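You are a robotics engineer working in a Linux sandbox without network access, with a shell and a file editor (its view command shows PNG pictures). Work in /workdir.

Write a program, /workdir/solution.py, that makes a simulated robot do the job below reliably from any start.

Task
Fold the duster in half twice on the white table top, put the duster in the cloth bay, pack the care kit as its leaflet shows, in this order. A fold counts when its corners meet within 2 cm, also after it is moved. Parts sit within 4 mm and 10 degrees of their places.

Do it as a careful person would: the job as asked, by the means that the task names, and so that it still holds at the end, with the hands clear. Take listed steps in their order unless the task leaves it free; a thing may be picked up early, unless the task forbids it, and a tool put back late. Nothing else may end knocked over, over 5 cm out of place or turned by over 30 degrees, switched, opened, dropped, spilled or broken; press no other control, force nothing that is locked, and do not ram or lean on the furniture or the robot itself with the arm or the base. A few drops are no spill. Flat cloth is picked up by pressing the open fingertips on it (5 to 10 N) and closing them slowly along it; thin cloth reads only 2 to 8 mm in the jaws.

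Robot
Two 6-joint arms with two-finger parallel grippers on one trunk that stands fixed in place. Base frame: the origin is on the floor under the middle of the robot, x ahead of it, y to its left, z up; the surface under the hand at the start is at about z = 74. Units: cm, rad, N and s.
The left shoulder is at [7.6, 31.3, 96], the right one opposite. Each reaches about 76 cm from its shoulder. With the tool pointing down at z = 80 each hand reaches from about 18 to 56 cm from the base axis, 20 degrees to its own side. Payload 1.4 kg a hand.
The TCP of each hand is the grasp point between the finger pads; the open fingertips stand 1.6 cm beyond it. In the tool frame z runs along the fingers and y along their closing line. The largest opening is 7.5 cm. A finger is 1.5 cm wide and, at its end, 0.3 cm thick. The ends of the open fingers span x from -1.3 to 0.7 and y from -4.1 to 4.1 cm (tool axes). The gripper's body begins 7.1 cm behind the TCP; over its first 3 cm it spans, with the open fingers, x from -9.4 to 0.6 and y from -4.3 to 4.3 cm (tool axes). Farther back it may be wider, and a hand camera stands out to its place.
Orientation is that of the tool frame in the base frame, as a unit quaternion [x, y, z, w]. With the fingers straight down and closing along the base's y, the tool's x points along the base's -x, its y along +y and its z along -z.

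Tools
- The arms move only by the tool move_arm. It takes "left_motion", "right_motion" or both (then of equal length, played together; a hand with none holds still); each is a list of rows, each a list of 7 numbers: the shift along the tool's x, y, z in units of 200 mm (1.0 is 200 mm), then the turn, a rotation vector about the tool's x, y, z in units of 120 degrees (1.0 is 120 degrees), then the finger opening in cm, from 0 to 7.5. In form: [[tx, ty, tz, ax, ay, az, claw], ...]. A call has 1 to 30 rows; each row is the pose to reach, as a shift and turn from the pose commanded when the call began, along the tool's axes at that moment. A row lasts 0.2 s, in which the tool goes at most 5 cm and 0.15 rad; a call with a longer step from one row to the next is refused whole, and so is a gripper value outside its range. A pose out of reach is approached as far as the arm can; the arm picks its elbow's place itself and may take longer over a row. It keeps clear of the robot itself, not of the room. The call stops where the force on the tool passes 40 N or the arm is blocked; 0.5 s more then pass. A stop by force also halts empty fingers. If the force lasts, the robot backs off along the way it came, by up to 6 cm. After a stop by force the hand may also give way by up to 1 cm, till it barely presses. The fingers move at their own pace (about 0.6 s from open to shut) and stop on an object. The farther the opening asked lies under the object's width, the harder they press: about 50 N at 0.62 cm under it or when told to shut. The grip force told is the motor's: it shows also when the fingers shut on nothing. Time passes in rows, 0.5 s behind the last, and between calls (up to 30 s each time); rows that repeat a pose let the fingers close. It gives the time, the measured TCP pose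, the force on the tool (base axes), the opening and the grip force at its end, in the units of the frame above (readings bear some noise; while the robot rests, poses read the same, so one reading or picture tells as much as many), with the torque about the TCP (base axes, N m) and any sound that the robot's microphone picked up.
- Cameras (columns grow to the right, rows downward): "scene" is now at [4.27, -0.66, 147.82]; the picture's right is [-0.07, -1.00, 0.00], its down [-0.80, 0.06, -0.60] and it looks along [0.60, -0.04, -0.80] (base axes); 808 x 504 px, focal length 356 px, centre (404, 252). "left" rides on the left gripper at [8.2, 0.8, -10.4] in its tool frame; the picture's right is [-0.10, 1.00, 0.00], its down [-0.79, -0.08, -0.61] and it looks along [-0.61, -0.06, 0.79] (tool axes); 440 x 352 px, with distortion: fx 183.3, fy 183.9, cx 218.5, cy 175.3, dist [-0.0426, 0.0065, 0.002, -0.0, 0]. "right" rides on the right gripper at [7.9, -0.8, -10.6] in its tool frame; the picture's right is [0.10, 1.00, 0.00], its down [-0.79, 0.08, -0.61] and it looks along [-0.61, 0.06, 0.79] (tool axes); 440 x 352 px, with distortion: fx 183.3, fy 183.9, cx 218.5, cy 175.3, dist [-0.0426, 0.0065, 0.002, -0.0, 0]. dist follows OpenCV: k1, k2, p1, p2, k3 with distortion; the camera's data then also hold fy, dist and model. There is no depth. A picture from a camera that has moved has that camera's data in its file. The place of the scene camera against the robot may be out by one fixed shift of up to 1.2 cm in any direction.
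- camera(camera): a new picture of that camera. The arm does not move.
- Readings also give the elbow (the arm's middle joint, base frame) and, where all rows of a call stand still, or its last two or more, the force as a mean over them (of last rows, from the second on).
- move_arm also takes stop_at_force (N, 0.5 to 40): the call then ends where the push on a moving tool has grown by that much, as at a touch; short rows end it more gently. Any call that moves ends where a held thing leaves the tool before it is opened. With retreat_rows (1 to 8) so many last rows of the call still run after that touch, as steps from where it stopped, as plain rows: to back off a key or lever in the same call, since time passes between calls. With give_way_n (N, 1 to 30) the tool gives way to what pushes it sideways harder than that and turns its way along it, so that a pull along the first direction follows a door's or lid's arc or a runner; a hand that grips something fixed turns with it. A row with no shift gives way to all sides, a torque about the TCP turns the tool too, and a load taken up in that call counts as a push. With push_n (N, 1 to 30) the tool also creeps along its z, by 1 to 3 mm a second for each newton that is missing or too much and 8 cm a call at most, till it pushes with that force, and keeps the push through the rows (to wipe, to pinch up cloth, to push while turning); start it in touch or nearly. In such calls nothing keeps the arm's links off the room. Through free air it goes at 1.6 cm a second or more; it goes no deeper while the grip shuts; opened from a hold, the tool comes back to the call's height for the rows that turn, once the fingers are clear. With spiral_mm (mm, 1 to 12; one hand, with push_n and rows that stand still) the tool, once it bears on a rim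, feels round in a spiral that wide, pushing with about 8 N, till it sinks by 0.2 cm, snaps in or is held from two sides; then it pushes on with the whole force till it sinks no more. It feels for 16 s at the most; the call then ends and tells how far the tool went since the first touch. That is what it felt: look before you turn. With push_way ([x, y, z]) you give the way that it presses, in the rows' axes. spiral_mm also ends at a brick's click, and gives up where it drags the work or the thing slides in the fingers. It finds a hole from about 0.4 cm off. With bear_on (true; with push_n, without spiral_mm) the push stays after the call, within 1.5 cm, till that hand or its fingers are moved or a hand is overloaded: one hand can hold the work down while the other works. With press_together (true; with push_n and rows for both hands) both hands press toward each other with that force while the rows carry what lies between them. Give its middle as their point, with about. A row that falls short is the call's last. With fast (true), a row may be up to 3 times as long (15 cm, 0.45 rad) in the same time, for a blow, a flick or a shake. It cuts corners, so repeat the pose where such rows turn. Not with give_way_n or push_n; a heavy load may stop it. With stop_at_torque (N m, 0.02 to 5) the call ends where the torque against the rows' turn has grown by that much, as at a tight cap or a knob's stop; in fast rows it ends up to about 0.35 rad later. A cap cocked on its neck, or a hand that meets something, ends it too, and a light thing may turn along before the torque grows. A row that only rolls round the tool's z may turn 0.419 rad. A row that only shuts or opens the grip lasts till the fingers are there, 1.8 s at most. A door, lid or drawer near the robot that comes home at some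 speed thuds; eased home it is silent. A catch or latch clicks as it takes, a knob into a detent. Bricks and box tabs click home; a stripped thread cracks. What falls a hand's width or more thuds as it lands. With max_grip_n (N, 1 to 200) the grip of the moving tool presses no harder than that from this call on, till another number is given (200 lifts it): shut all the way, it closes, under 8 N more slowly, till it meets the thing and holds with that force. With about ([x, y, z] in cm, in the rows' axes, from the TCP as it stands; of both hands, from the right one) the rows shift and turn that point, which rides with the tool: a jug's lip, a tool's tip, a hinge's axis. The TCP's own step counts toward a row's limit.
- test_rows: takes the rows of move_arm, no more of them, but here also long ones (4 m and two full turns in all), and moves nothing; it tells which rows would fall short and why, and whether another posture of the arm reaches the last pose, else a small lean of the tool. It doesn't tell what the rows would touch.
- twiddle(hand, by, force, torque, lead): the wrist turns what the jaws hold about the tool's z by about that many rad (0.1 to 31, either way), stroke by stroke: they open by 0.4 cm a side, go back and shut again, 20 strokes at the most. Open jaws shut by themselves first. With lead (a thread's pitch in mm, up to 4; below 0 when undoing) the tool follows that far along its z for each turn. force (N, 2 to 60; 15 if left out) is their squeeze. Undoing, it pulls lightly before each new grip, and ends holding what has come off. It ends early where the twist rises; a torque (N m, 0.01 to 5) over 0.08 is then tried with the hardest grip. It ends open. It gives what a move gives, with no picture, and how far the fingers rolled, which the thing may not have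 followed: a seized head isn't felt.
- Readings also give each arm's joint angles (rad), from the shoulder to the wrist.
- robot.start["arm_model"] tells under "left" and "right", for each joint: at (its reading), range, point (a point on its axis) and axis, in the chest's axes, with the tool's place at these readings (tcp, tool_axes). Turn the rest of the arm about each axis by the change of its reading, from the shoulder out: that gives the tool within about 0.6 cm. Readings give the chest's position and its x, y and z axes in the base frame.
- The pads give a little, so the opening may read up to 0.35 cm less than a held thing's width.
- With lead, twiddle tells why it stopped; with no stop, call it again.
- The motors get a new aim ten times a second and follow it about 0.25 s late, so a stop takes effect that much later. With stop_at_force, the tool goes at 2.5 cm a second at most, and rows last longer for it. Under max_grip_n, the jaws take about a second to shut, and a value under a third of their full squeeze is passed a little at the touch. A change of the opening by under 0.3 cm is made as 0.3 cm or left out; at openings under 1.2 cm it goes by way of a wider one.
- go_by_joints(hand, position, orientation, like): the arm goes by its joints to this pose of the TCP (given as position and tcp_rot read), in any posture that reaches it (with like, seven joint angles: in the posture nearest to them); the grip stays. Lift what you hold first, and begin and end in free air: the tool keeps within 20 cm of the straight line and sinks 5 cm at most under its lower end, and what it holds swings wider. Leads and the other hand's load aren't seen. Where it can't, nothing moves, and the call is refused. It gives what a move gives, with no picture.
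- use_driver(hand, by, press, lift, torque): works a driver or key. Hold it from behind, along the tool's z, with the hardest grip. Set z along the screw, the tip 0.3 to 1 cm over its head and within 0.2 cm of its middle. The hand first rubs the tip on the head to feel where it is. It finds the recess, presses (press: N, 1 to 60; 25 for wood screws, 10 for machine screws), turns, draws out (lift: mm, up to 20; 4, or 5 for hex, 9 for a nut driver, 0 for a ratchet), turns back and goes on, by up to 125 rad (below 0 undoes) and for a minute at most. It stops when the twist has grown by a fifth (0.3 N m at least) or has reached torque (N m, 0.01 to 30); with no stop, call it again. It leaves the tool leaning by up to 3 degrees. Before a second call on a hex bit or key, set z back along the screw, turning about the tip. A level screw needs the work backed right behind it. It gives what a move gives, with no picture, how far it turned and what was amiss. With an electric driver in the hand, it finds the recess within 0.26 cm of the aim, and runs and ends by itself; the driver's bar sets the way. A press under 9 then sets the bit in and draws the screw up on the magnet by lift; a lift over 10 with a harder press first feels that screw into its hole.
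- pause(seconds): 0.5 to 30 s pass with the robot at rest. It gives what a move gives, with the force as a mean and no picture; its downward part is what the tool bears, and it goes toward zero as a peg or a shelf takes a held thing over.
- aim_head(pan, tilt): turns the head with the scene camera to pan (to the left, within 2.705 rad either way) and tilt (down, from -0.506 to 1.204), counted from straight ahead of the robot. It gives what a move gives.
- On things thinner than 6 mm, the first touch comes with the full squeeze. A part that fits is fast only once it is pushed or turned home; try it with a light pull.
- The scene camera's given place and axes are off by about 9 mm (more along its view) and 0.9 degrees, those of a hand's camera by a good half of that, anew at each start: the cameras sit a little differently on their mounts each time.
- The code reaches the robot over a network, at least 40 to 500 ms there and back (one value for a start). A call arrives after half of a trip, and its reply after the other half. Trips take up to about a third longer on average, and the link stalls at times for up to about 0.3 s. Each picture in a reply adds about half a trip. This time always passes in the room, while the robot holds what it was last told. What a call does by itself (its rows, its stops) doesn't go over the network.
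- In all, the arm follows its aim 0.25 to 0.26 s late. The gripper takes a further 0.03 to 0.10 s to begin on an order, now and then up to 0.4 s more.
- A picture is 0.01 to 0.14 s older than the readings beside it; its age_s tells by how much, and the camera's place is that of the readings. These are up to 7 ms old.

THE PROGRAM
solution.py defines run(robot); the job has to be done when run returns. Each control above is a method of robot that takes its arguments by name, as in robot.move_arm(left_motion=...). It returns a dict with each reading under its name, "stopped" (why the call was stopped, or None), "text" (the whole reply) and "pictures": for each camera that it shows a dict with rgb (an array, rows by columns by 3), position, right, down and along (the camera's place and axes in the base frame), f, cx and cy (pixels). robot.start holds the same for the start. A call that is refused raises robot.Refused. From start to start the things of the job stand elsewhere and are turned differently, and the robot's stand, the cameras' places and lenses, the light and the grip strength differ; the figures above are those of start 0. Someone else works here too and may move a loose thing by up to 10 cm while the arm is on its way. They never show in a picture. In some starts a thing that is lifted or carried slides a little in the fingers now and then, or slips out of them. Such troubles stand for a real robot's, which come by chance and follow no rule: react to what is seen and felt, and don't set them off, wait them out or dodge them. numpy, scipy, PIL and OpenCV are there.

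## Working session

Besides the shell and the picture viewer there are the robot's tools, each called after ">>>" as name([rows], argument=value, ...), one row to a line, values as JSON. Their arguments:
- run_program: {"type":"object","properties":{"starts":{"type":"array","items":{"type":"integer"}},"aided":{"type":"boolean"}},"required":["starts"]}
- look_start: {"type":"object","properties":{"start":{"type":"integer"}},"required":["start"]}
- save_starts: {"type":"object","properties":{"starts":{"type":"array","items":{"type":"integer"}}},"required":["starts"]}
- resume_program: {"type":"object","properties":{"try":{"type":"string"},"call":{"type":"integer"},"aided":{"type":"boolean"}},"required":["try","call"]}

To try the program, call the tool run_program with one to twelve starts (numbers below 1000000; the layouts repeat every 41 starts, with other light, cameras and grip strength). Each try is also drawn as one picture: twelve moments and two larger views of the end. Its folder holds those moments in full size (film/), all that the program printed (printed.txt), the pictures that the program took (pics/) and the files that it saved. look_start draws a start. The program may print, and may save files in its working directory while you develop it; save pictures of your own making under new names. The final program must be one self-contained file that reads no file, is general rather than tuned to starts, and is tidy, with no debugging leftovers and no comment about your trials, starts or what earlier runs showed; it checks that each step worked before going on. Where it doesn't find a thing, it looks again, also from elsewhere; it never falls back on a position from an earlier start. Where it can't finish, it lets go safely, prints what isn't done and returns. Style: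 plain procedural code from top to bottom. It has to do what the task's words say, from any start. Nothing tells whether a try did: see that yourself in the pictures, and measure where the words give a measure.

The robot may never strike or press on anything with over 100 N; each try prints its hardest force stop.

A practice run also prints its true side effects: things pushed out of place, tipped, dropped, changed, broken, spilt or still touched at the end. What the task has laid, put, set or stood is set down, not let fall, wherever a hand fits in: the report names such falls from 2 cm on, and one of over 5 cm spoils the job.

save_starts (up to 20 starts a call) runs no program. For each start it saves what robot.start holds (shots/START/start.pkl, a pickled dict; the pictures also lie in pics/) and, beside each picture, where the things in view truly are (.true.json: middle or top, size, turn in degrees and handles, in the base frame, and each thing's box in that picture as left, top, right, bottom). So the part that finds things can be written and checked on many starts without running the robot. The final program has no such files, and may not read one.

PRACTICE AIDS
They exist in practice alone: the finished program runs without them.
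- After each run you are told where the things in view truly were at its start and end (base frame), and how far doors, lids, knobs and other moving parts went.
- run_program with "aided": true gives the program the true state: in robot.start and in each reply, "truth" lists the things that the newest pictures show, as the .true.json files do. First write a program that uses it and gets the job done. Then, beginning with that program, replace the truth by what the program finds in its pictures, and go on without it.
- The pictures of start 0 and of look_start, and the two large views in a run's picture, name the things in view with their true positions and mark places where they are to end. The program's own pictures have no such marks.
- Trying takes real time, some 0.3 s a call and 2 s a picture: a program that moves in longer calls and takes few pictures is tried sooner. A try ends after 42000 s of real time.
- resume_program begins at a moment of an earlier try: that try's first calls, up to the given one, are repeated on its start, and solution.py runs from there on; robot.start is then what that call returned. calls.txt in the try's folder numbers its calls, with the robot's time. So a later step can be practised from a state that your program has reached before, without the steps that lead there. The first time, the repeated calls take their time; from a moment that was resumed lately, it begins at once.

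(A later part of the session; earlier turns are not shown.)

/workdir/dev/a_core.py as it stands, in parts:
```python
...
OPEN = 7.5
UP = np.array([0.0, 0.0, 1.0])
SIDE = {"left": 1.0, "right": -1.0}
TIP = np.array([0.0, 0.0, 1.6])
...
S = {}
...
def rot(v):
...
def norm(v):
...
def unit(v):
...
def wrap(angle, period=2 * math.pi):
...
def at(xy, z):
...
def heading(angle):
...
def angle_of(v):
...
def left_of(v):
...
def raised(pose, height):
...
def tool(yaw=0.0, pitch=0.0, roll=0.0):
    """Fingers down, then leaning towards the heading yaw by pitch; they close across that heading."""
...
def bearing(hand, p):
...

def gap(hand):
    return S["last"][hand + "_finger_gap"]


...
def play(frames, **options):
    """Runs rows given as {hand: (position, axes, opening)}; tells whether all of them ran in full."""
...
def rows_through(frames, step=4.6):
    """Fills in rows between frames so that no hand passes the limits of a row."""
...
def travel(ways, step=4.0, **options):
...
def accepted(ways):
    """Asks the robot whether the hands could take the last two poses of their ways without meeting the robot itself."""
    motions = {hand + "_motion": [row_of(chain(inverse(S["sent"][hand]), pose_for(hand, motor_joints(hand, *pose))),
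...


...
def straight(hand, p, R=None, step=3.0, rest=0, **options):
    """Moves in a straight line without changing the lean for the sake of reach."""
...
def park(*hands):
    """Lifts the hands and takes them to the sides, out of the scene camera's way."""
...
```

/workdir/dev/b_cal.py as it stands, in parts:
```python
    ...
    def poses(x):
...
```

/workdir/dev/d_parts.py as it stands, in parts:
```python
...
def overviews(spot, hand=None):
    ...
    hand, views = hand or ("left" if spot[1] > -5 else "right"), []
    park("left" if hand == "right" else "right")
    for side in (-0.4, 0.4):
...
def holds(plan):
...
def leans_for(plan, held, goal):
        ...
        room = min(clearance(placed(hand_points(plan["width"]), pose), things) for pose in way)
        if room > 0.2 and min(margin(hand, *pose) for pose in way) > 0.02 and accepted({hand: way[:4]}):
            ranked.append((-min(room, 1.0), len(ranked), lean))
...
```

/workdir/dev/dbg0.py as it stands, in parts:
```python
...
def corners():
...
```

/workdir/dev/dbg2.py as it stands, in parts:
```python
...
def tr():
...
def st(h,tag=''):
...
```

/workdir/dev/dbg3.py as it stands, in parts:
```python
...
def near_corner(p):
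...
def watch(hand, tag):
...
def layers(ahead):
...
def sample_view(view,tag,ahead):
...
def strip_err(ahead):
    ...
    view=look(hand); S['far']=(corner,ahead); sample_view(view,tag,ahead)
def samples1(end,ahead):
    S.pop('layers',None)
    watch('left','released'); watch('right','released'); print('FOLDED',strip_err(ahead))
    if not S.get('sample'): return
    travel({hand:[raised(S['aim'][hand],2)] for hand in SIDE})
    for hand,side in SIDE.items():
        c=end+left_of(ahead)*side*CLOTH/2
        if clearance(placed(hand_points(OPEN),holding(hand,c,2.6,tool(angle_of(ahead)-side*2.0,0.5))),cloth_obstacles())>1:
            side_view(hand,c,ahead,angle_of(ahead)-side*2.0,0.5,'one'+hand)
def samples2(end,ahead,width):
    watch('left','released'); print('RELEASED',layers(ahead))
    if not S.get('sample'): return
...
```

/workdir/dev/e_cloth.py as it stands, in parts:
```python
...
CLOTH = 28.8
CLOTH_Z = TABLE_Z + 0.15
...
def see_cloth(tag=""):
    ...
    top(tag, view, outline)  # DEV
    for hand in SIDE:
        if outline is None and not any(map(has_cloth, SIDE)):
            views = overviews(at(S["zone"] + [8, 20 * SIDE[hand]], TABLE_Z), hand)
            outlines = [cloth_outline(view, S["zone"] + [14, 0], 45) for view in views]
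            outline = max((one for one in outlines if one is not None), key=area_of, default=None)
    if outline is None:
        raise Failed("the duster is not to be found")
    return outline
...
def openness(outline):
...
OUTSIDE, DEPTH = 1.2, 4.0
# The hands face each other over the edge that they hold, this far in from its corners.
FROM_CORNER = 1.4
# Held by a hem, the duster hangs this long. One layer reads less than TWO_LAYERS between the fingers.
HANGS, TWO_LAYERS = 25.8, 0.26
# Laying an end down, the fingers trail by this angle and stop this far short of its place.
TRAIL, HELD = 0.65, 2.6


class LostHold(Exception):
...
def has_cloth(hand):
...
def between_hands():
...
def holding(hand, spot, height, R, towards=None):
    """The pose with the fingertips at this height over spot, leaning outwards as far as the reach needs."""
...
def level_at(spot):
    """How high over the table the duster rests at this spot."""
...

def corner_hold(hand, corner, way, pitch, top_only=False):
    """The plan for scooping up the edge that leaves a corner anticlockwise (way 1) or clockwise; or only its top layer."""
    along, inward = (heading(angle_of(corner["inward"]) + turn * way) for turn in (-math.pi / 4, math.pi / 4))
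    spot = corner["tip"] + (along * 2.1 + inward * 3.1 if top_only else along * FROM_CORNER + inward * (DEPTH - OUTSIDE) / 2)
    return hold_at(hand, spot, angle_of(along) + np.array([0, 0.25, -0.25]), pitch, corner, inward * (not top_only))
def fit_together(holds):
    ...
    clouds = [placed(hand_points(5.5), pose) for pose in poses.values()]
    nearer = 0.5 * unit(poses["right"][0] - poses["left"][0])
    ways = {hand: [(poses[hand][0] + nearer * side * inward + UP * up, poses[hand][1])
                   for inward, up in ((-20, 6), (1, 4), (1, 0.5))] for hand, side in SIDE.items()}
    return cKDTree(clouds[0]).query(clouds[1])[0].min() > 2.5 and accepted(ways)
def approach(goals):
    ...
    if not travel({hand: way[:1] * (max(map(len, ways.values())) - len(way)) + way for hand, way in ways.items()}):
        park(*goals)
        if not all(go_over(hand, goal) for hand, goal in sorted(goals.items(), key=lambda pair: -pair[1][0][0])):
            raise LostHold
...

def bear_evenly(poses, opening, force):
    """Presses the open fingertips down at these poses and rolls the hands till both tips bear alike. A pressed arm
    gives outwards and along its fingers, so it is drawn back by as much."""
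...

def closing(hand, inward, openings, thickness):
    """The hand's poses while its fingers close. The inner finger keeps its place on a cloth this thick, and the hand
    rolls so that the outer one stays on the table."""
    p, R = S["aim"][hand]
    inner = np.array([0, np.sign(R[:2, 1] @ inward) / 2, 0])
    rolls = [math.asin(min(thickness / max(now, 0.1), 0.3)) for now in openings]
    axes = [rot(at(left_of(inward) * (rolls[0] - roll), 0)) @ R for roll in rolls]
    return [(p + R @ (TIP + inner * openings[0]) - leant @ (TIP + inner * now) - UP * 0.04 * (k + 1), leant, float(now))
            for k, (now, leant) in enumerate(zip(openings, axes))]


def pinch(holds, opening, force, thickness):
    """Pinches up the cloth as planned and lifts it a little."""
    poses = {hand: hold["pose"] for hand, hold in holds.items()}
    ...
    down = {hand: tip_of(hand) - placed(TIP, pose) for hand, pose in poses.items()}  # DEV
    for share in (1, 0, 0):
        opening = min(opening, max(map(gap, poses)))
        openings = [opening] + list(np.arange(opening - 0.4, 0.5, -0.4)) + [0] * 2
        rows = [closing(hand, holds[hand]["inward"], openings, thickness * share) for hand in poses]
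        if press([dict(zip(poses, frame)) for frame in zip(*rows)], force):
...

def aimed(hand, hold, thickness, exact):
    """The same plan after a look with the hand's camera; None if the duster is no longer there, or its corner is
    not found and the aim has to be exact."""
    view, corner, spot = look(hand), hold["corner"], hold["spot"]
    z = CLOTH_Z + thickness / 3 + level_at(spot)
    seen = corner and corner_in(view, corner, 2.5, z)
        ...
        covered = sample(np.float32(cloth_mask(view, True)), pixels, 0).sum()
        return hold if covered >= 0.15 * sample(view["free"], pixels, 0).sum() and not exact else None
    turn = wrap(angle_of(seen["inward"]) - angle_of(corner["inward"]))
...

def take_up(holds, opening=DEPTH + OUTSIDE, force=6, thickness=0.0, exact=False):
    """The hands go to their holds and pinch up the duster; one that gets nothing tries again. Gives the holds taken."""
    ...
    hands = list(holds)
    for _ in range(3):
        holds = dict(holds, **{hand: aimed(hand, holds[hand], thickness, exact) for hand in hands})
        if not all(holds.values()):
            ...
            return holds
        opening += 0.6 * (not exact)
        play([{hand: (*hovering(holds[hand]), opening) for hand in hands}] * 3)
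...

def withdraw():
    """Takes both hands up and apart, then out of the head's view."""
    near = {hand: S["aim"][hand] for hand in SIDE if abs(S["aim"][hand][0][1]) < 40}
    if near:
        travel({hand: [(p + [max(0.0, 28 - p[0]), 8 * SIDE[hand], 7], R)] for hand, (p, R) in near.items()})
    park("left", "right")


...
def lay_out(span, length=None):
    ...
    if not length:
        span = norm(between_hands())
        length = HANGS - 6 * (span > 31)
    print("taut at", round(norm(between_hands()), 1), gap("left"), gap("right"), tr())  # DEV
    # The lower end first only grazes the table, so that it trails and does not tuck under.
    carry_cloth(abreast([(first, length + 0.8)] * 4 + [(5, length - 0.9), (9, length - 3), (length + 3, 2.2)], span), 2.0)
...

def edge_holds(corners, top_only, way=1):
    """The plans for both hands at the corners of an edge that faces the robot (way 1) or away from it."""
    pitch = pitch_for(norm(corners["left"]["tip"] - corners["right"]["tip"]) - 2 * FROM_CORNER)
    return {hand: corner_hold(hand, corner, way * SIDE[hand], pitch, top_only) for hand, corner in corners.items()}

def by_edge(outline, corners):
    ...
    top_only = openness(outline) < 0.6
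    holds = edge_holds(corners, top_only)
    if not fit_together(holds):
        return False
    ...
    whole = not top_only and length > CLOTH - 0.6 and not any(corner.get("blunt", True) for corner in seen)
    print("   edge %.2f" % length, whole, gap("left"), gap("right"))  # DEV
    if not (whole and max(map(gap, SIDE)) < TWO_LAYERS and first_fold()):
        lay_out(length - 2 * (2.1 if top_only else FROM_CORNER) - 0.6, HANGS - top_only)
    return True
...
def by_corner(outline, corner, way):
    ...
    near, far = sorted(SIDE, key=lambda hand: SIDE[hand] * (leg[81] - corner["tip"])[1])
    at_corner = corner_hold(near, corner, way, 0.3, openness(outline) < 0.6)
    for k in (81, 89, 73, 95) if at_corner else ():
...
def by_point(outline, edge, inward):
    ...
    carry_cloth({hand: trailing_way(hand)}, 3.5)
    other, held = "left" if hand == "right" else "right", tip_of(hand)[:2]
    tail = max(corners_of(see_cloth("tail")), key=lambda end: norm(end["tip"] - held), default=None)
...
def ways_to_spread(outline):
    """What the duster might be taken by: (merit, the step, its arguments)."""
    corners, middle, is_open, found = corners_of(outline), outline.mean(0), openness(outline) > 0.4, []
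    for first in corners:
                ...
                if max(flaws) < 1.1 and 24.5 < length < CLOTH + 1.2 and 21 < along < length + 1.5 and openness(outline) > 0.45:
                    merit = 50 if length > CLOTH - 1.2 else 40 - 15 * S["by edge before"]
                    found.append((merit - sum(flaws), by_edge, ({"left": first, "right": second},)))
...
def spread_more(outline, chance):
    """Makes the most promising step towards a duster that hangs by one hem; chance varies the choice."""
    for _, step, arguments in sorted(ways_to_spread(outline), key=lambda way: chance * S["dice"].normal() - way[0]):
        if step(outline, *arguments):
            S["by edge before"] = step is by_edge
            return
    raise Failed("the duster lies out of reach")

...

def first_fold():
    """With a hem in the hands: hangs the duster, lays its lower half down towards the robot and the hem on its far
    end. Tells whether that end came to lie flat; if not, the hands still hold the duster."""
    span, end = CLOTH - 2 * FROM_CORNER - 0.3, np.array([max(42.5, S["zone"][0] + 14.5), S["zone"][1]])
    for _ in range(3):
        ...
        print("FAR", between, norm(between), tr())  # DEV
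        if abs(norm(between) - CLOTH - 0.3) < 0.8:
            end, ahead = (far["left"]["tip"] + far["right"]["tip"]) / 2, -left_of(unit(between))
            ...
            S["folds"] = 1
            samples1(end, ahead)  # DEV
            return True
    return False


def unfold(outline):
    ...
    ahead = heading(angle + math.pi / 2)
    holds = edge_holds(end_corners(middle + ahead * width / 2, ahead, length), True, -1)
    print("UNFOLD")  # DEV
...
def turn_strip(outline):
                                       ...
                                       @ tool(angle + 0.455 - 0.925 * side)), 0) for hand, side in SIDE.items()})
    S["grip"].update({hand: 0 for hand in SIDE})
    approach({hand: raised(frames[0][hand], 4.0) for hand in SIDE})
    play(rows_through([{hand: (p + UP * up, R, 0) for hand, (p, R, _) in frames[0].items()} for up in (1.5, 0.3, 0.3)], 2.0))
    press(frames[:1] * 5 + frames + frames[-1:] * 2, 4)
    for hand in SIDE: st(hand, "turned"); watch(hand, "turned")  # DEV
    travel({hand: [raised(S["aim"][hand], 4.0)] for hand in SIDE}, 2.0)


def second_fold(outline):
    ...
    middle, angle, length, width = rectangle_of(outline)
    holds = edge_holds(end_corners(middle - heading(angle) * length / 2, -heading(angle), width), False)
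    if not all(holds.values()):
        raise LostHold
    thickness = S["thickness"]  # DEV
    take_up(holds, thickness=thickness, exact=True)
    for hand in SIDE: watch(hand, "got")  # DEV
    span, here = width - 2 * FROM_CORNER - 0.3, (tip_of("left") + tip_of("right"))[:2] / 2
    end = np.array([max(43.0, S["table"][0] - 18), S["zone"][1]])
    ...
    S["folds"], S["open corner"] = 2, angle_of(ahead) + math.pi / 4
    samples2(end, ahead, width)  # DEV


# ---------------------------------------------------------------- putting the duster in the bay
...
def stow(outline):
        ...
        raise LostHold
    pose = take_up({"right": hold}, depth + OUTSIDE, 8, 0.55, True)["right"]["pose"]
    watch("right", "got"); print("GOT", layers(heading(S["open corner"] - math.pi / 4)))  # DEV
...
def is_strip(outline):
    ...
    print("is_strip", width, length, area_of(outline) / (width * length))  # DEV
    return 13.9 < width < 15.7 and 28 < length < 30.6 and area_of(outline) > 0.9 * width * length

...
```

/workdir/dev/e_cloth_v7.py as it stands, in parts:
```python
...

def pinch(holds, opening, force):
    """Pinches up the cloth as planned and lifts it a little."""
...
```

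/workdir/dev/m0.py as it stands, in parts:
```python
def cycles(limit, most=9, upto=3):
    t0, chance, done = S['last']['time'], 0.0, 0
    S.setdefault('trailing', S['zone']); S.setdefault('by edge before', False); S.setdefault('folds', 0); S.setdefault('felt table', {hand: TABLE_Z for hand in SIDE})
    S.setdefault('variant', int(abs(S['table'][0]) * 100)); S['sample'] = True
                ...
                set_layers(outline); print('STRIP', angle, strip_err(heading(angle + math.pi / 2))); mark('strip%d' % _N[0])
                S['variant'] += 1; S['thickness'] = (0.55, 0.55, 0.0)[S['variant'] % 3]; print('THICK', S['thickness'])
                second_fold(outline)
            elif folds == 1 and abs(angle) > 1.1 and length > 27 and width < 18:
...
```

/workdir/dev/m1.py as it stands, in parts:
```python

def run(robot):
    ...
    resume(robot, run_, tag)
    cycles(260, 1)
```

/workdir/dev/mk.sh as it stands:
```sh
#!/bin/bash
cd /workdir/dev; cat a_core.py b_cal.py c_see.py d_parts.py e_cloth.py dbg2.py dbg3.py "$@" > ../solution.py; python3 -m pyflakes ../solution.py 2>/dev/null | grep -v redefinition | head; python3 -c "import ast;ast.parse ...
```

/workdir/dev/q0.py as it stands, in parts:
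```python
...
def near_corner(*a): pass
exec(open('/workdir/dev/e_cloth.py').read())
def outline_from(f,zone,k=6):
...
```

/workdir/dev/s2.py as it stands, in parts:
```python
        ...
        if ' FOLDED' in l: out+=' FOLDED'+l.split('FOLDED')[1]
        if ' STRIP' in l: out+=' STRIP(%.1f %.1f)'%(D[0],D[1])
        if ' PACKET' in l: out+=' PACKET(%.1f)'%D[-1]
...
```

```bash
cd /workdir/dev; cp e_cloth.py e_cloth_v8.py; python3 - <<'EOF'
import re
def sub(f,a,b,n=1):
    s=open(f).read(); assert s.count(a)>=1,(f,a); open(f,'w').write(s.replace(a,b) if n==0 else s.replace(a,b,n))
sub('a_core.py','''    """Asks the robot whether the hands could take the last two poses of their ways without meeting the robot itself."""''','''    """Asks the robot whether the hands could take their ways, from the second pose on, without meeting the robot itself."""''')
sub('a_core.py','''    return all(int(row) < len(way) - 1 for row in re.findall(r"\\d+", short) for way in ways.values())''','''    return all(row == "1" for row in re.findall(r"\\d+", short))''')
sub('d_parts.py','accepted({hand: way[:4]})','accepted({hand: way[1:4]})')
f='e_cloth.py'
sub(f,'''def corner_hold(hand, corner, way, pitch, top_only=False):''','''def corner_hold(hand, corner, way, pitch, inset, top_only):''')
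sub(f,'''    spot = corner["tip"] + (along * 2.1 + inward * 3.1 if top_only else along * FROM_CORNER + inward * (DEPTH - OUTSIDE) / 2)''',
'''    spot = corner["tip"] + along * inset + inward * (3.1 if top_only else (DEPTH - OUTSIDE) / 2)''')
sub(f,'''# The hands face each other over the edge that they hold, this far in from its corners.
FROM_CORNER = 1.4''','''# The hands face each other over the edge that they hold, this far in from the corners of one layer, or of several.
INSET, SAFE_INSET = 1.4, 2.1''')
sub(f,'''    nearer = 0.5 * unit(poses["right"][0] - poses["left"][0])
    ways = {hand: [(poses[hand][0] + nearer * side * inward + UP * up, poses[hand][1])
                   for inward, up in ((-20, 6), (1, 4), (1, 0.5))] for hand, side in SIDE.items()}''',
'''    nearer = 0.5 * unit(poses["right"][0] - poses["left"][0]) - [0, 1.2, 0]
    ways = {hand: [(poses[hand][0] + nearer * side * inward + UP * up, poses[hand][1])
                   for inward, up in ((-6, 14), (1, 14), (1, 9), (1, 5), (1, 0.5))] for hand, side in SIDE.items()}''')
sub(f,'''        park(*goals)
        if not all(go_over''','''        withdraw([hand for hand in SIDE if not has_cloth(hand)])
        if not all(go_over''')
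sub(f,'''def closing(hand, inward, openings, thickness):
    """The hand's poses while its fingers close. The inner finger keeps its place on a cloth this thick, and the hand
    rolls so that the outer one stays on the table."""
    p, R = S["aim"][hand]
    inner = np.array([0, np.sign(R[:2, 1] @ inward) / 2, 0])
    rolls = [math.asin(min(thickness / max(now, 0.1), 0.3)) for now in openings]
    axes = [rot(at(left_of(inward) * (rolls[0] - roll), 0)) @ R for roll in rolls]
    return [(p + R @ (TIP + inner * openings[0]) - leant @ (TIP + inner * now) - UP * 0.04 * (k + 1), leant, float(now))
            for k, (now, leant) in enumerate(zip(openings, axes))]
''','''def closing(hand, inward, openings):
    """The hand's poses while its fingers close, the one on the inward side keeping its place."""
    p, R = S["aim"][hand]
    inner = R[:, 1] * np.sign(R[:2, 1] @ inward) / 2
    return [(p + inner * (openings[0] - now) - UP * 0.04 * (k + 1), R, float(now)) for k, now in enumerate(openings)]
''')
sub(f,'def pinch(holds, opening, force, thickness):','def pinch(holds, opening, force):')
sub(f,'    for share in (1, 0, 0):\n        opening = min(','    for _ in range(3):\n        opening = min(')
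sub(f,'holds[hand]["inward"], openings, thickness * share)','holds[hand]["inward"], openings)')
sub(f,'def aimed(hand, hold, thickness, exact):','def aimed(hand, hold, layers):')
sub(f,'''not found and the aim has to be exact."""''','''not found where several layers are to be taken."""''')
sub(f,'z = CLOTH_Z + thickness / 3 + level_at(spot)','z = CLOTH_Z + 0.1 * (layers - 1) + level_at(spot)')
sub(f,'.sum() and not exact else None','.sum() and layers == 1 else None')
sub(f,'def take_up(holds, opening=DEPTH + OUTSIDE, force=6, thickness=0.0, exact=False):','def take_up(holds, opening=DEPTH + OUTSIDE, force=6, layers=1):')
sub(f,'aimed(hand, holds[hand], thickness, exact)','aimed(hand, holds[hand], layers)')
sub(f,'opening, force, thickness)\n        hands','opening, force)\n        hands')
sub(f,'opening += 0.6 * (not exact)','opening += 0.6 * (layers == 1)')
sub(f,'''def withdraw():
    """Takes both hands up and apart, then out of the head's view."""
    near = {hand: S["aim"][hand] for hand in SIDE if abs(S["aim"][hand][0][1]) < 40}
    if near:
        travel({hand: [(p + [max(0.0, 28 - p[0]), 8 * SIDE[hand], 7], R)] for hand, (p, R) in near.items()})
    park("left", "right")
''','''def withdraw(hands=tuple(SIDE)):
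    """Takes the hands up and apart, then out of the head's view."""
    near = {hand: S["aim"][hand] for hand in hands if abs(S["aim"][hand][0][1]) < 40}
    if near:
        travel({hand: [(p + [max(0.0, 28 - p[0]), 8 * SIDE[hand], 7 * (p[2] < 92)], R)] for hand, (p, R) in near.items()})
    park(*hands)
''')
sub(f,'''    for hand in SIDE:
        if hand not in holders:
            S["grip"][hand] = 3.0
            if S["aim"][hand][0][2] < 97 or abs(S["aim"][hand][0][1]) < 40:
                straight(hand, S["aim"][hand][0] + [0, 6 * SIDE[hand], 6])
            park(hand)
''','''    empty = [hand for hand in SIDE if hand not in holders]
    S["grip"].update({hand: 3.0 for hand in empty})
    withdraw(empty)
''')
sub(f,'''def edge_holds(corners, top_only, way=1):''','''def edge_holds(corners, inset, top_only, way=1):''')
sub(f,'''- 2 * FROM_CORNER)
    return {hand: corner_hold(hand, corner, way * SIDE[hand], pitch, top_only) for''','''- 2 * inset)
    return {hand: corner_hold(hand, corner, way * SIDE[hand], pitch, inset, top_only) for''')
sub(f,'    holds = edge_holds(corners, top_only)\n','    holds = edge_holds(corners, SAFE_INSET if top_only else INSET, top_only)\n')
sub(f,'''    print("   edge %.2f" % length, whole, gap("left"), gap("right"))  # DEV
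    if not (whole and max(map(gap, SIDE)) < TWO_LAYERS and first_fold()):
        lay_out(length - 2 * (2.1 if top_only else FROM_CORNER) - 0.6, HANGS - top_only)''',
'''    span = norm(between_hands())
    print("   edge %.2f span %.2f" % (length, span), whole, gap("left"), gap("right"))  # DEV
    if not (whole and max(map(gap, SIDE)) < TWO_LAYERS and first_fold(span + TAUT)):
        lay_out(span, HANGS - top_only)''')
sub(f,'TRAIL, HELD = 0.65, 2.6','TRAIL, HELD = 0.65, 2.6\n# The hands keep an edge taut by drawing this much apart.\nTAUT = 0.6')
sub(f,'corner_hold(near, corner, way, 0.3, openness(outline) < 0.6)','corner_hold(near, corner, way, 0.3, SAFE_INSET, openness(outline) < 0.6)')
sub(f,'openness(outline) > 0.4, []','openness(outline) > 0.33, []')
sub(f,'merit = 50 if length > CLOTH - 1.2 else 40 - 15 * S["by edge before"]','merit = 65 if length > CLOTH - 1.2 else 40')
sub(f,'''    for _, step, arguments in sorted(ways_to_spread(outline), key=lambda way: chance * S["dice"].normal() - way[0]):
        if step(outline, *arguments):
            S["by edge before"] = step is by_edge
            return
''','''    def rank(way):
        return chance * S["dice"].normal() - way[0] + 15 * (way[1] is not by_corner and way[1].__name__ == S["last step"])

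    for _, step, arguments in sorted(ways_to_spread(outline), key=rank):
        if step(outline, *arguments):
            S["last step"] = step.__name__
            return
''')
sub(f,'''def first_fold():''','''def rub(frames, force):
    """Sets the shut fingers down on the duster, runs the frames with them pressed on it, and lifts them."""
    S["grip"].update({hand: 0 for hand in SIDE})
    approach({hand: raised(frames[0][hand], 4.0) for hand in SIDE})
    if play(rows_through([{hand: (p + UP * up, R, 0) for hand, (p, R, _) in frames[0].items()} for up in (1.5, 0.3, 0.3)], 2.0)):
        press(frames[:1] * 5 + frames + frames[-1:] * 2, force)
    for hand in SIDE: st(hand, "rubbed")  # DEV
    travel({hand: [raised(S["aim"][hand], 3.0)] for hand in SIDE}, 2.0)


def iron(hand, tip, outward):
    """Strokes the top layer flat, out over the corner at tip, while the other hand pins the duster down."""
    def touching(one, spot, towards):
        yaw = bearing(one, spot) + np.clip(wrap(angle_of(towards) - bearing(one, spot)), -1.7, 1.7)
        return (*holding(one, spot, 0.6, tool(yaw, 0.66)), 0)

    pin = {other_hand(hand): touching(other_hand(hand), tip - 17.5 * outward, outward)}
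    rub([dict(pin, **{hand: touching(hand, tip + gone * outward, -outward)}) for gone in np.arange(-6.5, 2.1, 0.5)], 3)
    ironed(hand, tip, outward)  # DEV


def first_fold(span):''')
sub(f,'span, end = CLOTH - 2 * FROM_CORNER - 0.3, np.array([max(42.5','end = np.array([max(42.5')
sub(f,'if abs(norm(between) - CLOTH - 0.3) < 0.8:','if abs(norm(between) - CLOTH - 0.15) < 1.05:')
sub(f,'''            samples1(end, ahead)  # DEV
''','''            samples1(end, ahead)  # DEV
            for hand, corner in far.items():
                iron(hand, corner["tip"], unit(ahead + SIDE[hand] * left_of(ahead)))
''')
sub(f,'ahead, length), True, -1)','ahead, length), SAFE_INSET, True, -1)')
sub(f,'''    S["grip"].update({hand: 0 for hand in SIDE})
    approach({hand: raised(frames[0][hand], 4.0) for hand in SIDE})
    play(rows_through([{hand: (p + UP * up, R, 0) for hand, (p, R, _) in frames[0].items()} for up in (1.5, 0.3, 0.3)], 2.0))
    press(frames[:1] * 5 + frames + frames[-1:] * 2, 4)
    for hand in SIDE: st(hand, "turned"); watch(hand, "turned")  # DEV
    travel({hand: [raised(S["aim"][hand], 4.0)] for hand in SIDE}, 2.0)
''','''    rub(frames, 4)
''')
sub(f,'-heading(angle), width), False)','-heading(angle), width), SAFE_INSET, False)')
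sub(f,'''    thickness = S["thickness"]  # DEV
    take_up(holds, thickness=thickness, exact=True)
    for hand in SIDE: watch(hand, "got")  # DEV
    span, here = width - 2 * FROM_CORNER - 0.3, (tip_of''','''    take_up(holds, layers=2)
    for hand in SIDE: sample_view(look(hand), "got" + hand, heading(0))  # DEV
    print("SCOOP", gap("left"), gap("right"), norm(between_hands()), tr())  # DEV
    span, here = norm(between_hands()) + TAUT / 2, (tip_of''')
sub(f,'''    samples2(end, ahead, width)  # DEV
''','''    samples2(end, ahead, width)  # DEV
    iron("left", far["left"]["tip"], heading(S["open corner"]))
''')
sub(f,'depth + OUTSIDE, 8, 0.55, True)','depth + OUTSIDE, 8, 4)')
sub(f,'28 < length < 30.6','28 < length < 31.5')
sub(f,'other, held = "left" if hand == "right" else "right", tip_of','other, held = other_hand(hand), tip_of')
sub('a_core.py','''def gap(hand):''','''def other_hand(hand):
    return "left" if hand == "right" else "right"


def gap(hand):''')
sub('d_parts.py','park("left" if hand == "right" else "right")','park(other_hand(hand))',0)
s=open('dbg3.py').read()
s=s[:s.index('def samples1')]+'''def samples1(end,ahead):
    S.pop('layers',None); S['ahead']=ahead
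    watch('left','released'); watch('right','released'); print('FOLDED',strip_err(ahead))
def samples2(end,ahead,width):
    S['ahead']=ahead
    watch('left','released'); print('RELEASED',layers(ahead))
def ironed(hand,tip,outward):
    play([{hand:(*raised(S['aim'][hand],0.3),OPEN)}]*4)
    view=look(hand); S['far']=(tip,outward); sample_view(view,('one' if S['folds']==1 else 'two')+hand,S['ahead'])
    print('IRONED',hand,strip_err(S['ahead']) if S['folds']==1 else layers(S['ahead']), 'moved', near_corner(tip))
'''
open('dbg3.py','w').write(s)
sub('m0.py',"S.setdefault('by edge before', False)","S.setdefault('last step', '')")
sub('m0.py',"                S['variant'] += 1; S['thickness'] = (0.55, 0.55, 0.0)[S['variant'] % 3]; print('THICK', S['thickness'])\n","")
sub('s2.py',"        if ' STRIP' in l","        if ' IRONED right' in l: out+=' IRON'+l.split('right')[1].split('moved')[0]\n        if ' SCOOP' in l: out+=' SCOOP(%s %s)'%tuple(l.split('SCOOP')[1].split()[:2])\n        if ' RELEASED' in l: out+=' REL'+l.split('max')[-1]\n        if ' STRIP' in l")
EOF
grep -n FROM_CORNER e_cloth.py; ./mk.sh m0.py m1.py
```

```text
(no output)
```

```bash
cd /workdir/dev; sed -i 's/^    span = norm(between_hands())\n    print("   edge/XX/' e_cloth.py; python3 - <<'EOF'
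s=open('/workdir/dev/e_cloth.py').read()
a='    span = norm(between_hands())\n    print("   edge'
assert a in s
s=s.replace(a,'    whole = whole or S.get("lenient") and length > 27.5  # DEV\n'+a)
open('/workdir/dev/e_cloth.py','w').write(s)
s=open('/workdir/dev/m1.py').read()
s=s.replace("    cycles(260, 1)","    S['lenient'] = True\n    cycles(260, 1)")
open('/workdir/dev/m1.py','w').write(s)
EOF
./mk.sh m0.py m1.py
```

```text
(no output)
```

>>> resume_program(try="077_start19", call=258, aided=true)

```text
start 19: the program ran to its end; ended at 603 s after 151 calls; force stops 0; side effects: ck cloth is still touched; picture: runs/081_start19/film.png
truly, at the start (base frame, cm): duster middle [38.8, -13.2, 76.4], its own corners [[33.3, -15.1, 74.1], [42.2, -20.6, 74.1], [32.4, -17.3, 76.2], [33.2, -2.7, 74.1]], 21% lying open; white table top top [51.0, -12.0, 74.0], turned -90.0 degrees; cloth bay top [44.5, -44.5, 74.4], turned -90.0 degrees; worktop oil bottle middle [29.2, 7.9, 79.6], turned 62.0 degrees; green beeswax tin middle [35.1, 36.2, 76.3], turned -107.0 degrees; touch up pot middle [64.1, 17.1, 76.9], turned 35.0 degrees; cork block middle [43.6, 33.5, 77.7], turned 102.0 degrees; brown filler stick middle [60.0, 7.6, 77.0], turned -118.0 degrees; white filler stick middle [46.5, 17.9, 77.0], turned 102.0 degrees; black filler stick middle [39.0, 10.3, 77.0], turned -2.0 degrees; yellow filler stick middle [20.8, 27.5, 77.0], turned -172.0 degrees; care kit caddy middle [38.1, -44.5, 75.7], turned -90.0 degrees; folded shorts middle [36.0, 68.8, 76.4], turned -89.0 degrees; folded shorts middle [35.4, 67.9, 74.8], turned -91.0 degrees
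truly, at the end (base frame, cm): duster middle [38.0, -6.2, 74.9], its own corners [[29.3, -6.9, 74.1], [44.6, 5.0, 74.2], [45.3, 5.1, 74.6], [35.0, -4.2, 76.2]], 35% lying open; white table top top [51.0, -12.0, 74.0], turned -90.0 degrees; worktop oil bottle middle [29.2, 28.0, 79.6], turned 103.0 degrees; green beeswax tin middle [35.1, 36.2, 76.3], turned -107.0 degrees; touch up pot middle [53.8, 31.9, 76.9], turned 54.0 degrees; cork block middle [43.6, 33.5, 77.7], turned 102.0 degrees; brown filler stick middle [50.2, 27.4, 74.9], turned -96.0 degrees; black filler stick middle [39.3, 23.9, 77.0], turned -9.0 degrees; yellow filler stick middle [20.8, 27.5, 77.0], turned -172.0 degrees; care kit caddy middle [38.1, -44.5, 75.7], turned -90.0 degrees
```

```bash
cd /workdir/dev; python3 s2.py '081*'; grep -v bear ../runs/081_start19/log.txt | cut -c1-250 | tail -70; W=1750 python3 sel.py 'released|one|two|packet|bay|got|loop' 250 081_start19
```

```text
19: 1=97 E f f f 11=99 E f FOLDED (-1.5 -1.9 1.5) (-0.5 -0.7 0.7) arm! IRON (-1.5 -2.0 1.7) (-0.2 -0.4 0.4)  ?! 25=50 26=50 STRIP(0.5 3.1) SCOOP(0.17 0.21) REL 14.9
 369.1 corner left 0.72 [42.5 11.4] [0.6 0.2] 0.06 (3, array([-0.5, -2.2])) BLUNT
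 369.1 corner right 0.81 [ 42.5 -17.4] [-0.4 -0.7] 0.00 (2, array([ 0.8, -0.5])) 
 369.1 FAR False 0.0 ([[34.2, 10.8, 81.6], [35.1, -15.3, 82.1], [44.1, -18.6, 74.1], [43.8, 9.4, 75.3]], 0.55, 82.1)
 381.3 corner left 0.74 [42.5 11.4] [0.6 0.1] 0.06 (3, array([-0.5, -2. ])) BLUNT
 381.3 corner right 0.81 [ 42.5 -17.4] [-0.5 -0.8] 0.00 (2, array([ 0.9, -0.5])) 
 381.3 FAR False 0.0 ([[34.3, 10.8, 81.6], [35.1, -15.1, 82.1], [44.1, -18.7, 74.1], [43.8, 9.5, 75.2]], 0.52, 82.1)
 393.6 corner left 0.73 [42.5 11.4] [0.5 0.2] 0.06 (3, array([-0.4, -2. ])) BLUNT
 393.6 corner right 0.80 [ 42.5 -17.4] [-0.5 -0.8] 0.00 (2, array([ 0.9, -0.4])) 
 393.6 FAR False 0.0 ([[34.3, 10.8, 81.7], [35.1, -15.1, 82.1], [44.1, -18.6, 74.1], [43.8, 9.6, 75.2]], 0.54, 82.1)
 397.2 taut at 26.8 0.15 0.17 ([[34.3, 10.8, 81.7], [35.1, -15.1, 82.1], [44.1, -18.6, 74.1], [43.8, 9.6, 75.2]], 0.54, 82.1)
 414.1 top 11 loop ([[56.1, 11.1, 74.1], [58.3, -16.9, 74.2], [29.4, -20.2, 74.2], [27.2, 8.6, 74.1]], 0.99, 75.1) area 847 [28.1, 29.1, 28.9, 29.0, 41.1, 40.2]
 414.1 top 12 edge ([[56.1, 11.1, 74.1], [58.3, -16.9, 74.2], [29.4, -20.2, 74.2], [27.2, 8.6, 74.1]], 0.99, 75.1) area 847 [28.1, 29.1, 28.9, 29.0, 41.1, 40.2]
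 414.1 EDGE False
 415.6 MARK edge12
 426.9 corner left 0.80 [26.81  9.27] [-0.7  0.5] 0.12 (3, array([-0.1, -1.1])) 
 426.9 corner right 0.81 [ 28.69 -19.78] [-0.9  0. ] 0.00 (2, array([ 0.4, -0.4])) 
 442.0    pinch left [27.63  8.51] down [-0.    0.16 -0.3 ] got [ 2.01  0.11 -0.3 ] gap 0.17 (3, array([-3.5, -0.3]))
 442.0    pinch right [ 29.01 -18.22] down [-0.04 -0.06  0.49] got [1.93 0.15 0.51] gap 0.19 (2, array([-2.7, -2. ]))
 442.0    edge 29.60 span 27.09 True 0.17 0.19
 454.2 corner left 0.77 [42.5 11.4] [-0.5  1.1] 0.00 (0, array([-0.5, -0.7])) 
 454.2 corner right 0.74 [ 42.5 -17.4] [-0.5  0.8] 0.12 (1, array([0.7, 0.3])) 
 454.2 FAR [ 0.  29.1] 29.1 ([[42.7, 11.8, 74.1], [43.9, -16.3, 74.2], [34.7, -17.8, 80.2], [34.2, 9.4, 80.7]], 0.49, 82.2)
 457.6 down ([[44.2, 11.9, 74.1], [43.9, -16.4, 74.2], [40.5, -16.9, 75.1], [40.8, 10.1, 75.9]], 0.48, 77.2) [28.3, 3.6, 27.0, 4.2, 29.1, 26.7] 0.17 tip [39.78 11.65 75.35]
 457.6 [-0.52 -0.23 -0.83] tip-end [-2.22 13.7 ] 13.845656209991619
 457.6 down ([[44.2, 11.9, 74.1], [43.9, -16.4, 74.2], [40.5, -16.9, 75.1], [40.8, 10.1, 75.9]], 0.48, 77.3) [28.3, 3.6, 27.0, 4.2, 29.1, 26.7] 0.19 tip [ 39.59 -15.68  75.95]
 457.6 [-0.54  0.22 -0.81] tip-end [ -2.41 -13.63] 13.845656209991619
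 461.1 released ([[44.2, 11.9, 74.1], [44.0, -16.4, 74.2], [43.5, -17.1, 74.9], [42.7, 10.0, 75.6]], 0.49, 75.6) [28.3, 1.1, 27.1, 2.8, 29.0, 26.5] 2.02 tip [44.07 12.   78.98]
 461.1 released ([[44.2, 11.9, 74.1], [44.0, -16.4, 74.2], [43.5, -17.1, 74.9], [42.7, 10.0, 75.6]], 0.49, 75.6) [28.3, 1.1, 27.1, 2.8, 29.0, 26.5] 1.97 tip [ 43.88 -15.83  79.69]
 461.1 FOLDED (-1.5 -1.9 1.5) (-0.5 -0.7 0.7)
 474.2 rubbed left p [43.16 13.62 75.24] aim [43.16 13.62 75.24] F [-2.5, -1.4, 3.5] T [-0.07, 0.07, -0.02] gap 0.0 38.1 None
 474.2 rubbed right p [30.41  1.15 76.13] aim [30.41  1.15 76.13] F [-0.5, -1.5, 4.0] T [-0.01, -0.01, 0.02] gap 0.0 39.8 None
 476.5 ONELEFT None
 476.5 IRONED left (-1.9 -1.6 1.7) (-0.3 -0.4 0.5) moved (3, array([ 2. , -0.2]))
 480.7    PLAY None ['left hand out of reach, approached as far as the arm can: row 17 (row 17: the arm would meet the other arm; short by 1.3 cm and 0.105 rad)']
 509.5 rubbed left p [27.56 -3.82 75.45] aim [27.56 -3.82 75.45] F [-1.5, 2.7, 5.4] T [0.06, 0.02, -0.04] gap 0.0 36.6 None
 509.5 rubbed right p [ 45.39 -15.92  76.27] aim [ 45.39 -15.92  76.27] F [-1.9, -0.1, 2.9] T [0.06, 0.05, 0.01] gap 0.0 40.0 None
 511.9 ONERIGHT None
 511.9 IRONED right (-1.5 -2.0 1.7) (-0.2 -0.4 0.4) moved (2, array([ 7.9, -2.1]))
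 513.1    PLAY None ['right hand out of reach, approached as far as the arm can: row 3 (row 3: joint 6 at its end (1 is at the shoulder); short by 3.6 cm and 0.0 rad)']
 521.8 top 25 loop ([[47.1, 10.1, 74.1], [51.3, -18.3, 74.3], [51.1, -18.7, 74.7], [45.6, 8.1, 75.8]], 0.5, 75.8) area 420 [28.7, 0.6, 27.4, 3.0, 29.1, 27.0]
 521.8 is_strip 15.244498252868652 29.951618194580078 0.9203335835738251
 521.8 HALF (-1.8 -1.8 1.7) (-0.3 -0.4 0.4)
 523.1 MARK half25
 537.8 rubbed left p [33.58 -3.44 75.31] aim [33.58 -3.44 75.31] F [0.3, 0.5, 4.8] T [0.02, 0.02, -0.04] gap 0.0 36.6 None
 537.8 rubbed right p [51.98 -4.73 76.61] aim [51.98 -4.73 76.61] F [-2.3, -1.7, 3.9] T [-0.01, 0.01, -0.06] gap 0.0 38.1 None
 546.0 top 26 loop ([[29.8, 3.9, 74.1], [58.2, 1.2, 74.3], [58.5, 1.1, 74.7], [31.3, 1.8, 75.8]], 0.5, 75.8) area 416 [28.5, 0.5, 27.2, 3.1, 28.8, 26.9]
 546.0 is_strip 14.90381145477295 29.875022888183594 0.9334305530654413
 546.0 is_strip 14.90381145477295 29.875022888183594 0.9334305530654413
 546.0 STRIP -0.07948683642337695 (-2.0 -1.7 1.7) (-0.1 -0.3 0.4)
 547.4 MARK strip26
 559.4 corner left 0.81 [28.53  3.97] [0.3 0.5] -0.06 (0, array([-0.2, -0.5])) 
 559.4 corner right 0.81 [ 27.35 -10.89] [-0.3  0.8] 0.00 (3, array([ 3.1, 11.9])) 
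 574.5    pinch left [29.93  2.19] down [ 0.35 -0.17 -0.29] got [ 1.98 -0.68 -0.32] gap 0.17 (3, array([-1.5,  0.2]))
 574.5    pinch right [28.61 -8.11] down [0.18 0.25 0.34] got [ 1.82 -0.    0.43] gap 0.21 (3, array([-0.2, 10.3]))
 574.5 GOTLEFT (0.1 0.1 0.6) (-25.3 -1.5 3.8) (-28.6 0.5 0.1) max 28.7
 574.5 GOTRIGHT (0.1 0.1 0.6) (-25.3 -1.5 3.8) (-28.6 0.5 0.1) max 28.7
 574.5 SCOOP 0.17 0.21 10.10836391981502 ([[28.9, 1.9, 74.1], [57.5, 1.4, 74.3], [57.6, 1.5, 74.6], [32.2, -0.1, 77.8]], 0.47, 78.5)
 582.2 corner left 0.66 [43.    4.45] [-2.4  2.6] 0.35 (2, array([-0.3, -1.2])) 
 582.2 corner right 0.71 [ 43.   -10.45] [2.6 3.3] 0.35 (1, array([-5.8, 12.5])) 
 582.2 far {'left': {'tip': array([40.6 ,  7.05]), 'inward': array([-0.42, -0.91]), 'blunt': np.False_}, 'right': {'tip': array([45.6 , -7.15]), 'inward': array([-0.91,  0.42]), 'blunt': np.False_}} (0.5 0.5 0.6) (-6.3 -4.9 7.3) (-10.7 -13.5 0.1) max
 585.8 down ([[35.2, -6.9, 76.3], [41.3, 5.8, 74.2], [41.9, 6.3, 74.7], [41.2, 2.4, 76.4]], 0.23, 78.7) [14.2, 0.9, 4.3, 11.1, 14.9, 4.1] 0.17 tip [39.34  3.97 75.14]
 585.8 [-0.23 -0.72 -0.65] tip-end [-2.21  5.37] 5.20418195990751
 585.8 down ([[35.2, -6.9, 76.3], [41.3, 5.8, 74.2], [41.9, 6.3, 74.7], [41.2, 2.4, 76.4]], 0.23, 78.7) [14.2, 0.9, 4.3, 11.1, 14.9, 4.1] 0.23 tip [41.61 -6.05 75.57]
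 585.8 [-0.5   0.5  -0.71] tip-end [-3.39 -4.84] 5.20418195990751
 589.3 released ([[38.7, -7.8, 75.2], [44.3, 5.3, 74.1], [45.0, 5.7, 74.7], [41.1, 0.1, 76.7]], 0.25, 79.0) [14.3, 1.0, 7.1, 8.4, 14.9, 6.6] 2.02 tip [42.77  7.03 78.18]
 589.3 RELEASED (0.8 0.1 0.7) (-4.7 -3.8 2.7) (-9.6 -10.5 1.2) max 14.9
 600.2 rubbed left p [41.14 10.21 75.07] aim [41.14 10.21 75.07] F [-2.5, -2.0, 3.6] T [-0.01, -0.02, -0.01] gap 0.0 38.6 None
 600.2 rubbed right p [ 32.69 -10.63  76.58] aim [ 32.69 -10.63  76.58] F [0.6, -0.2, 6.2] T [-0.04, 0.04, 0.02] gap 0.25 7.3 None
 602.5 TWOLEFT (0.7 -0.1 0.6) (-12.1 -5.5 2.2) (-18.4 -6.1 0.1) max 20.0
 602.5 IRONED left (0.7 -0.1 0.6) (-12.1 -5.5 2.2) (-18.4 -6.1 0.1) max 20.0 moved (1, array([ 2.8, -2. ]))
```

View /tmp/m.png

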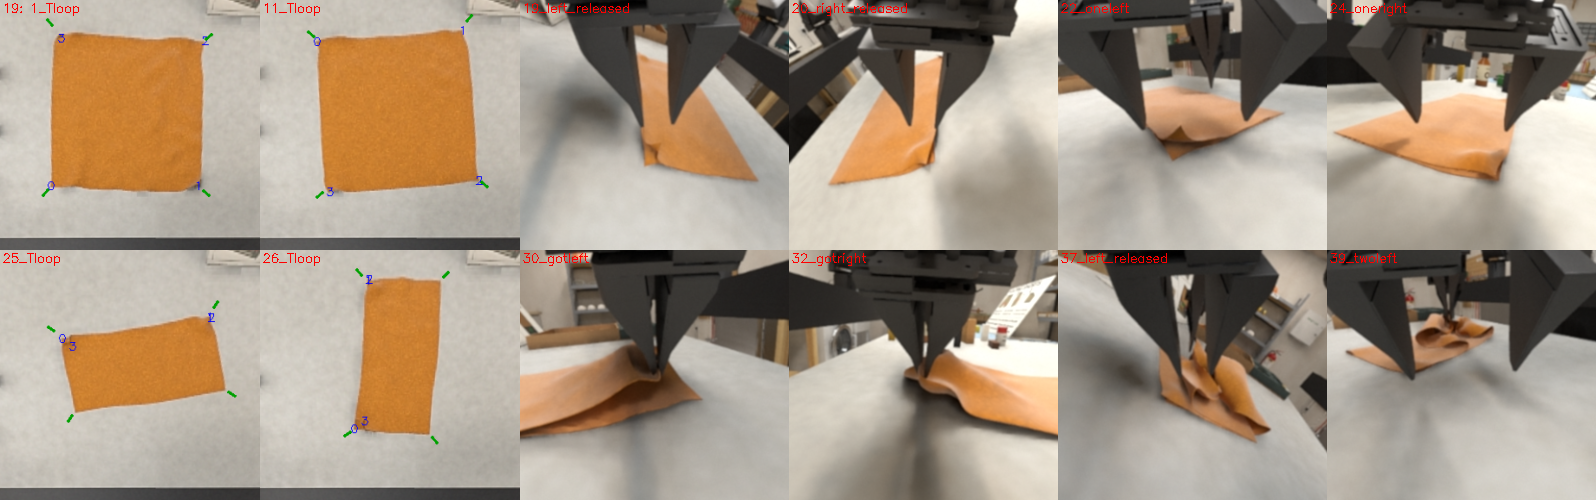

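```bash
cd /workdir/runs/081_start19; ls s0*; python3 - <<'EOF'
import cv2,numpy as np,glob
def crop(n,box,k=4):
    im=cv2.imread(glob.glob('s%03d_*'%n)[0]); x,y,w,h=box
    return cv2.resize(im[y:y+h,x:x+w],None,fx=k,fy=k,interpolation=cv2.INTER_CUBIC)
rows=[np.hstack([crop(n,b) for n,b in r]) for r in ([(5,(150,130,120,100)),(15,(150,130,120,100)),(17,(160,150,120,100)),(19,(160,170,120,100))],[(22,(150,160,120,100)),(24,(230,170,120,100)),(27,(160,130,120,100)),(30,(200,150,120,100))])]
cv2.imwrite('/tmp/m.png',np.vstack(rows))
EOF
```

```text
s001_Tloop.png
s002_Tedge.png
s003_left_corner.png
s004_right_corner.png
s005_left_corner.png
s006_right_corner.png
s007_left_corner.png
s008_right_corner.png
s009_left_corner.png
s010_right_corner.png
s011_Tloop.png
s012_Tedge.png
s013_left_corner.png
s014_right_corner.png
s015_left_corner.png
s016_right_corner.png
s017_left_down.png
s018_right_down.png
s019_left_released.png
s020_right_released.png
s022_oneleft.png
s024_oneright.png
s025_Tloop.png
s026_Tloop.png
s027_left_corner.png
s028_right_corner.png
s030_gotleft.png
s032_gotright.png
s033_left_corner.png
s034_right_corner.png
s035_left_down.png
s036_right_down.png
s037_left_released.png
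s039_twoleft.png
```

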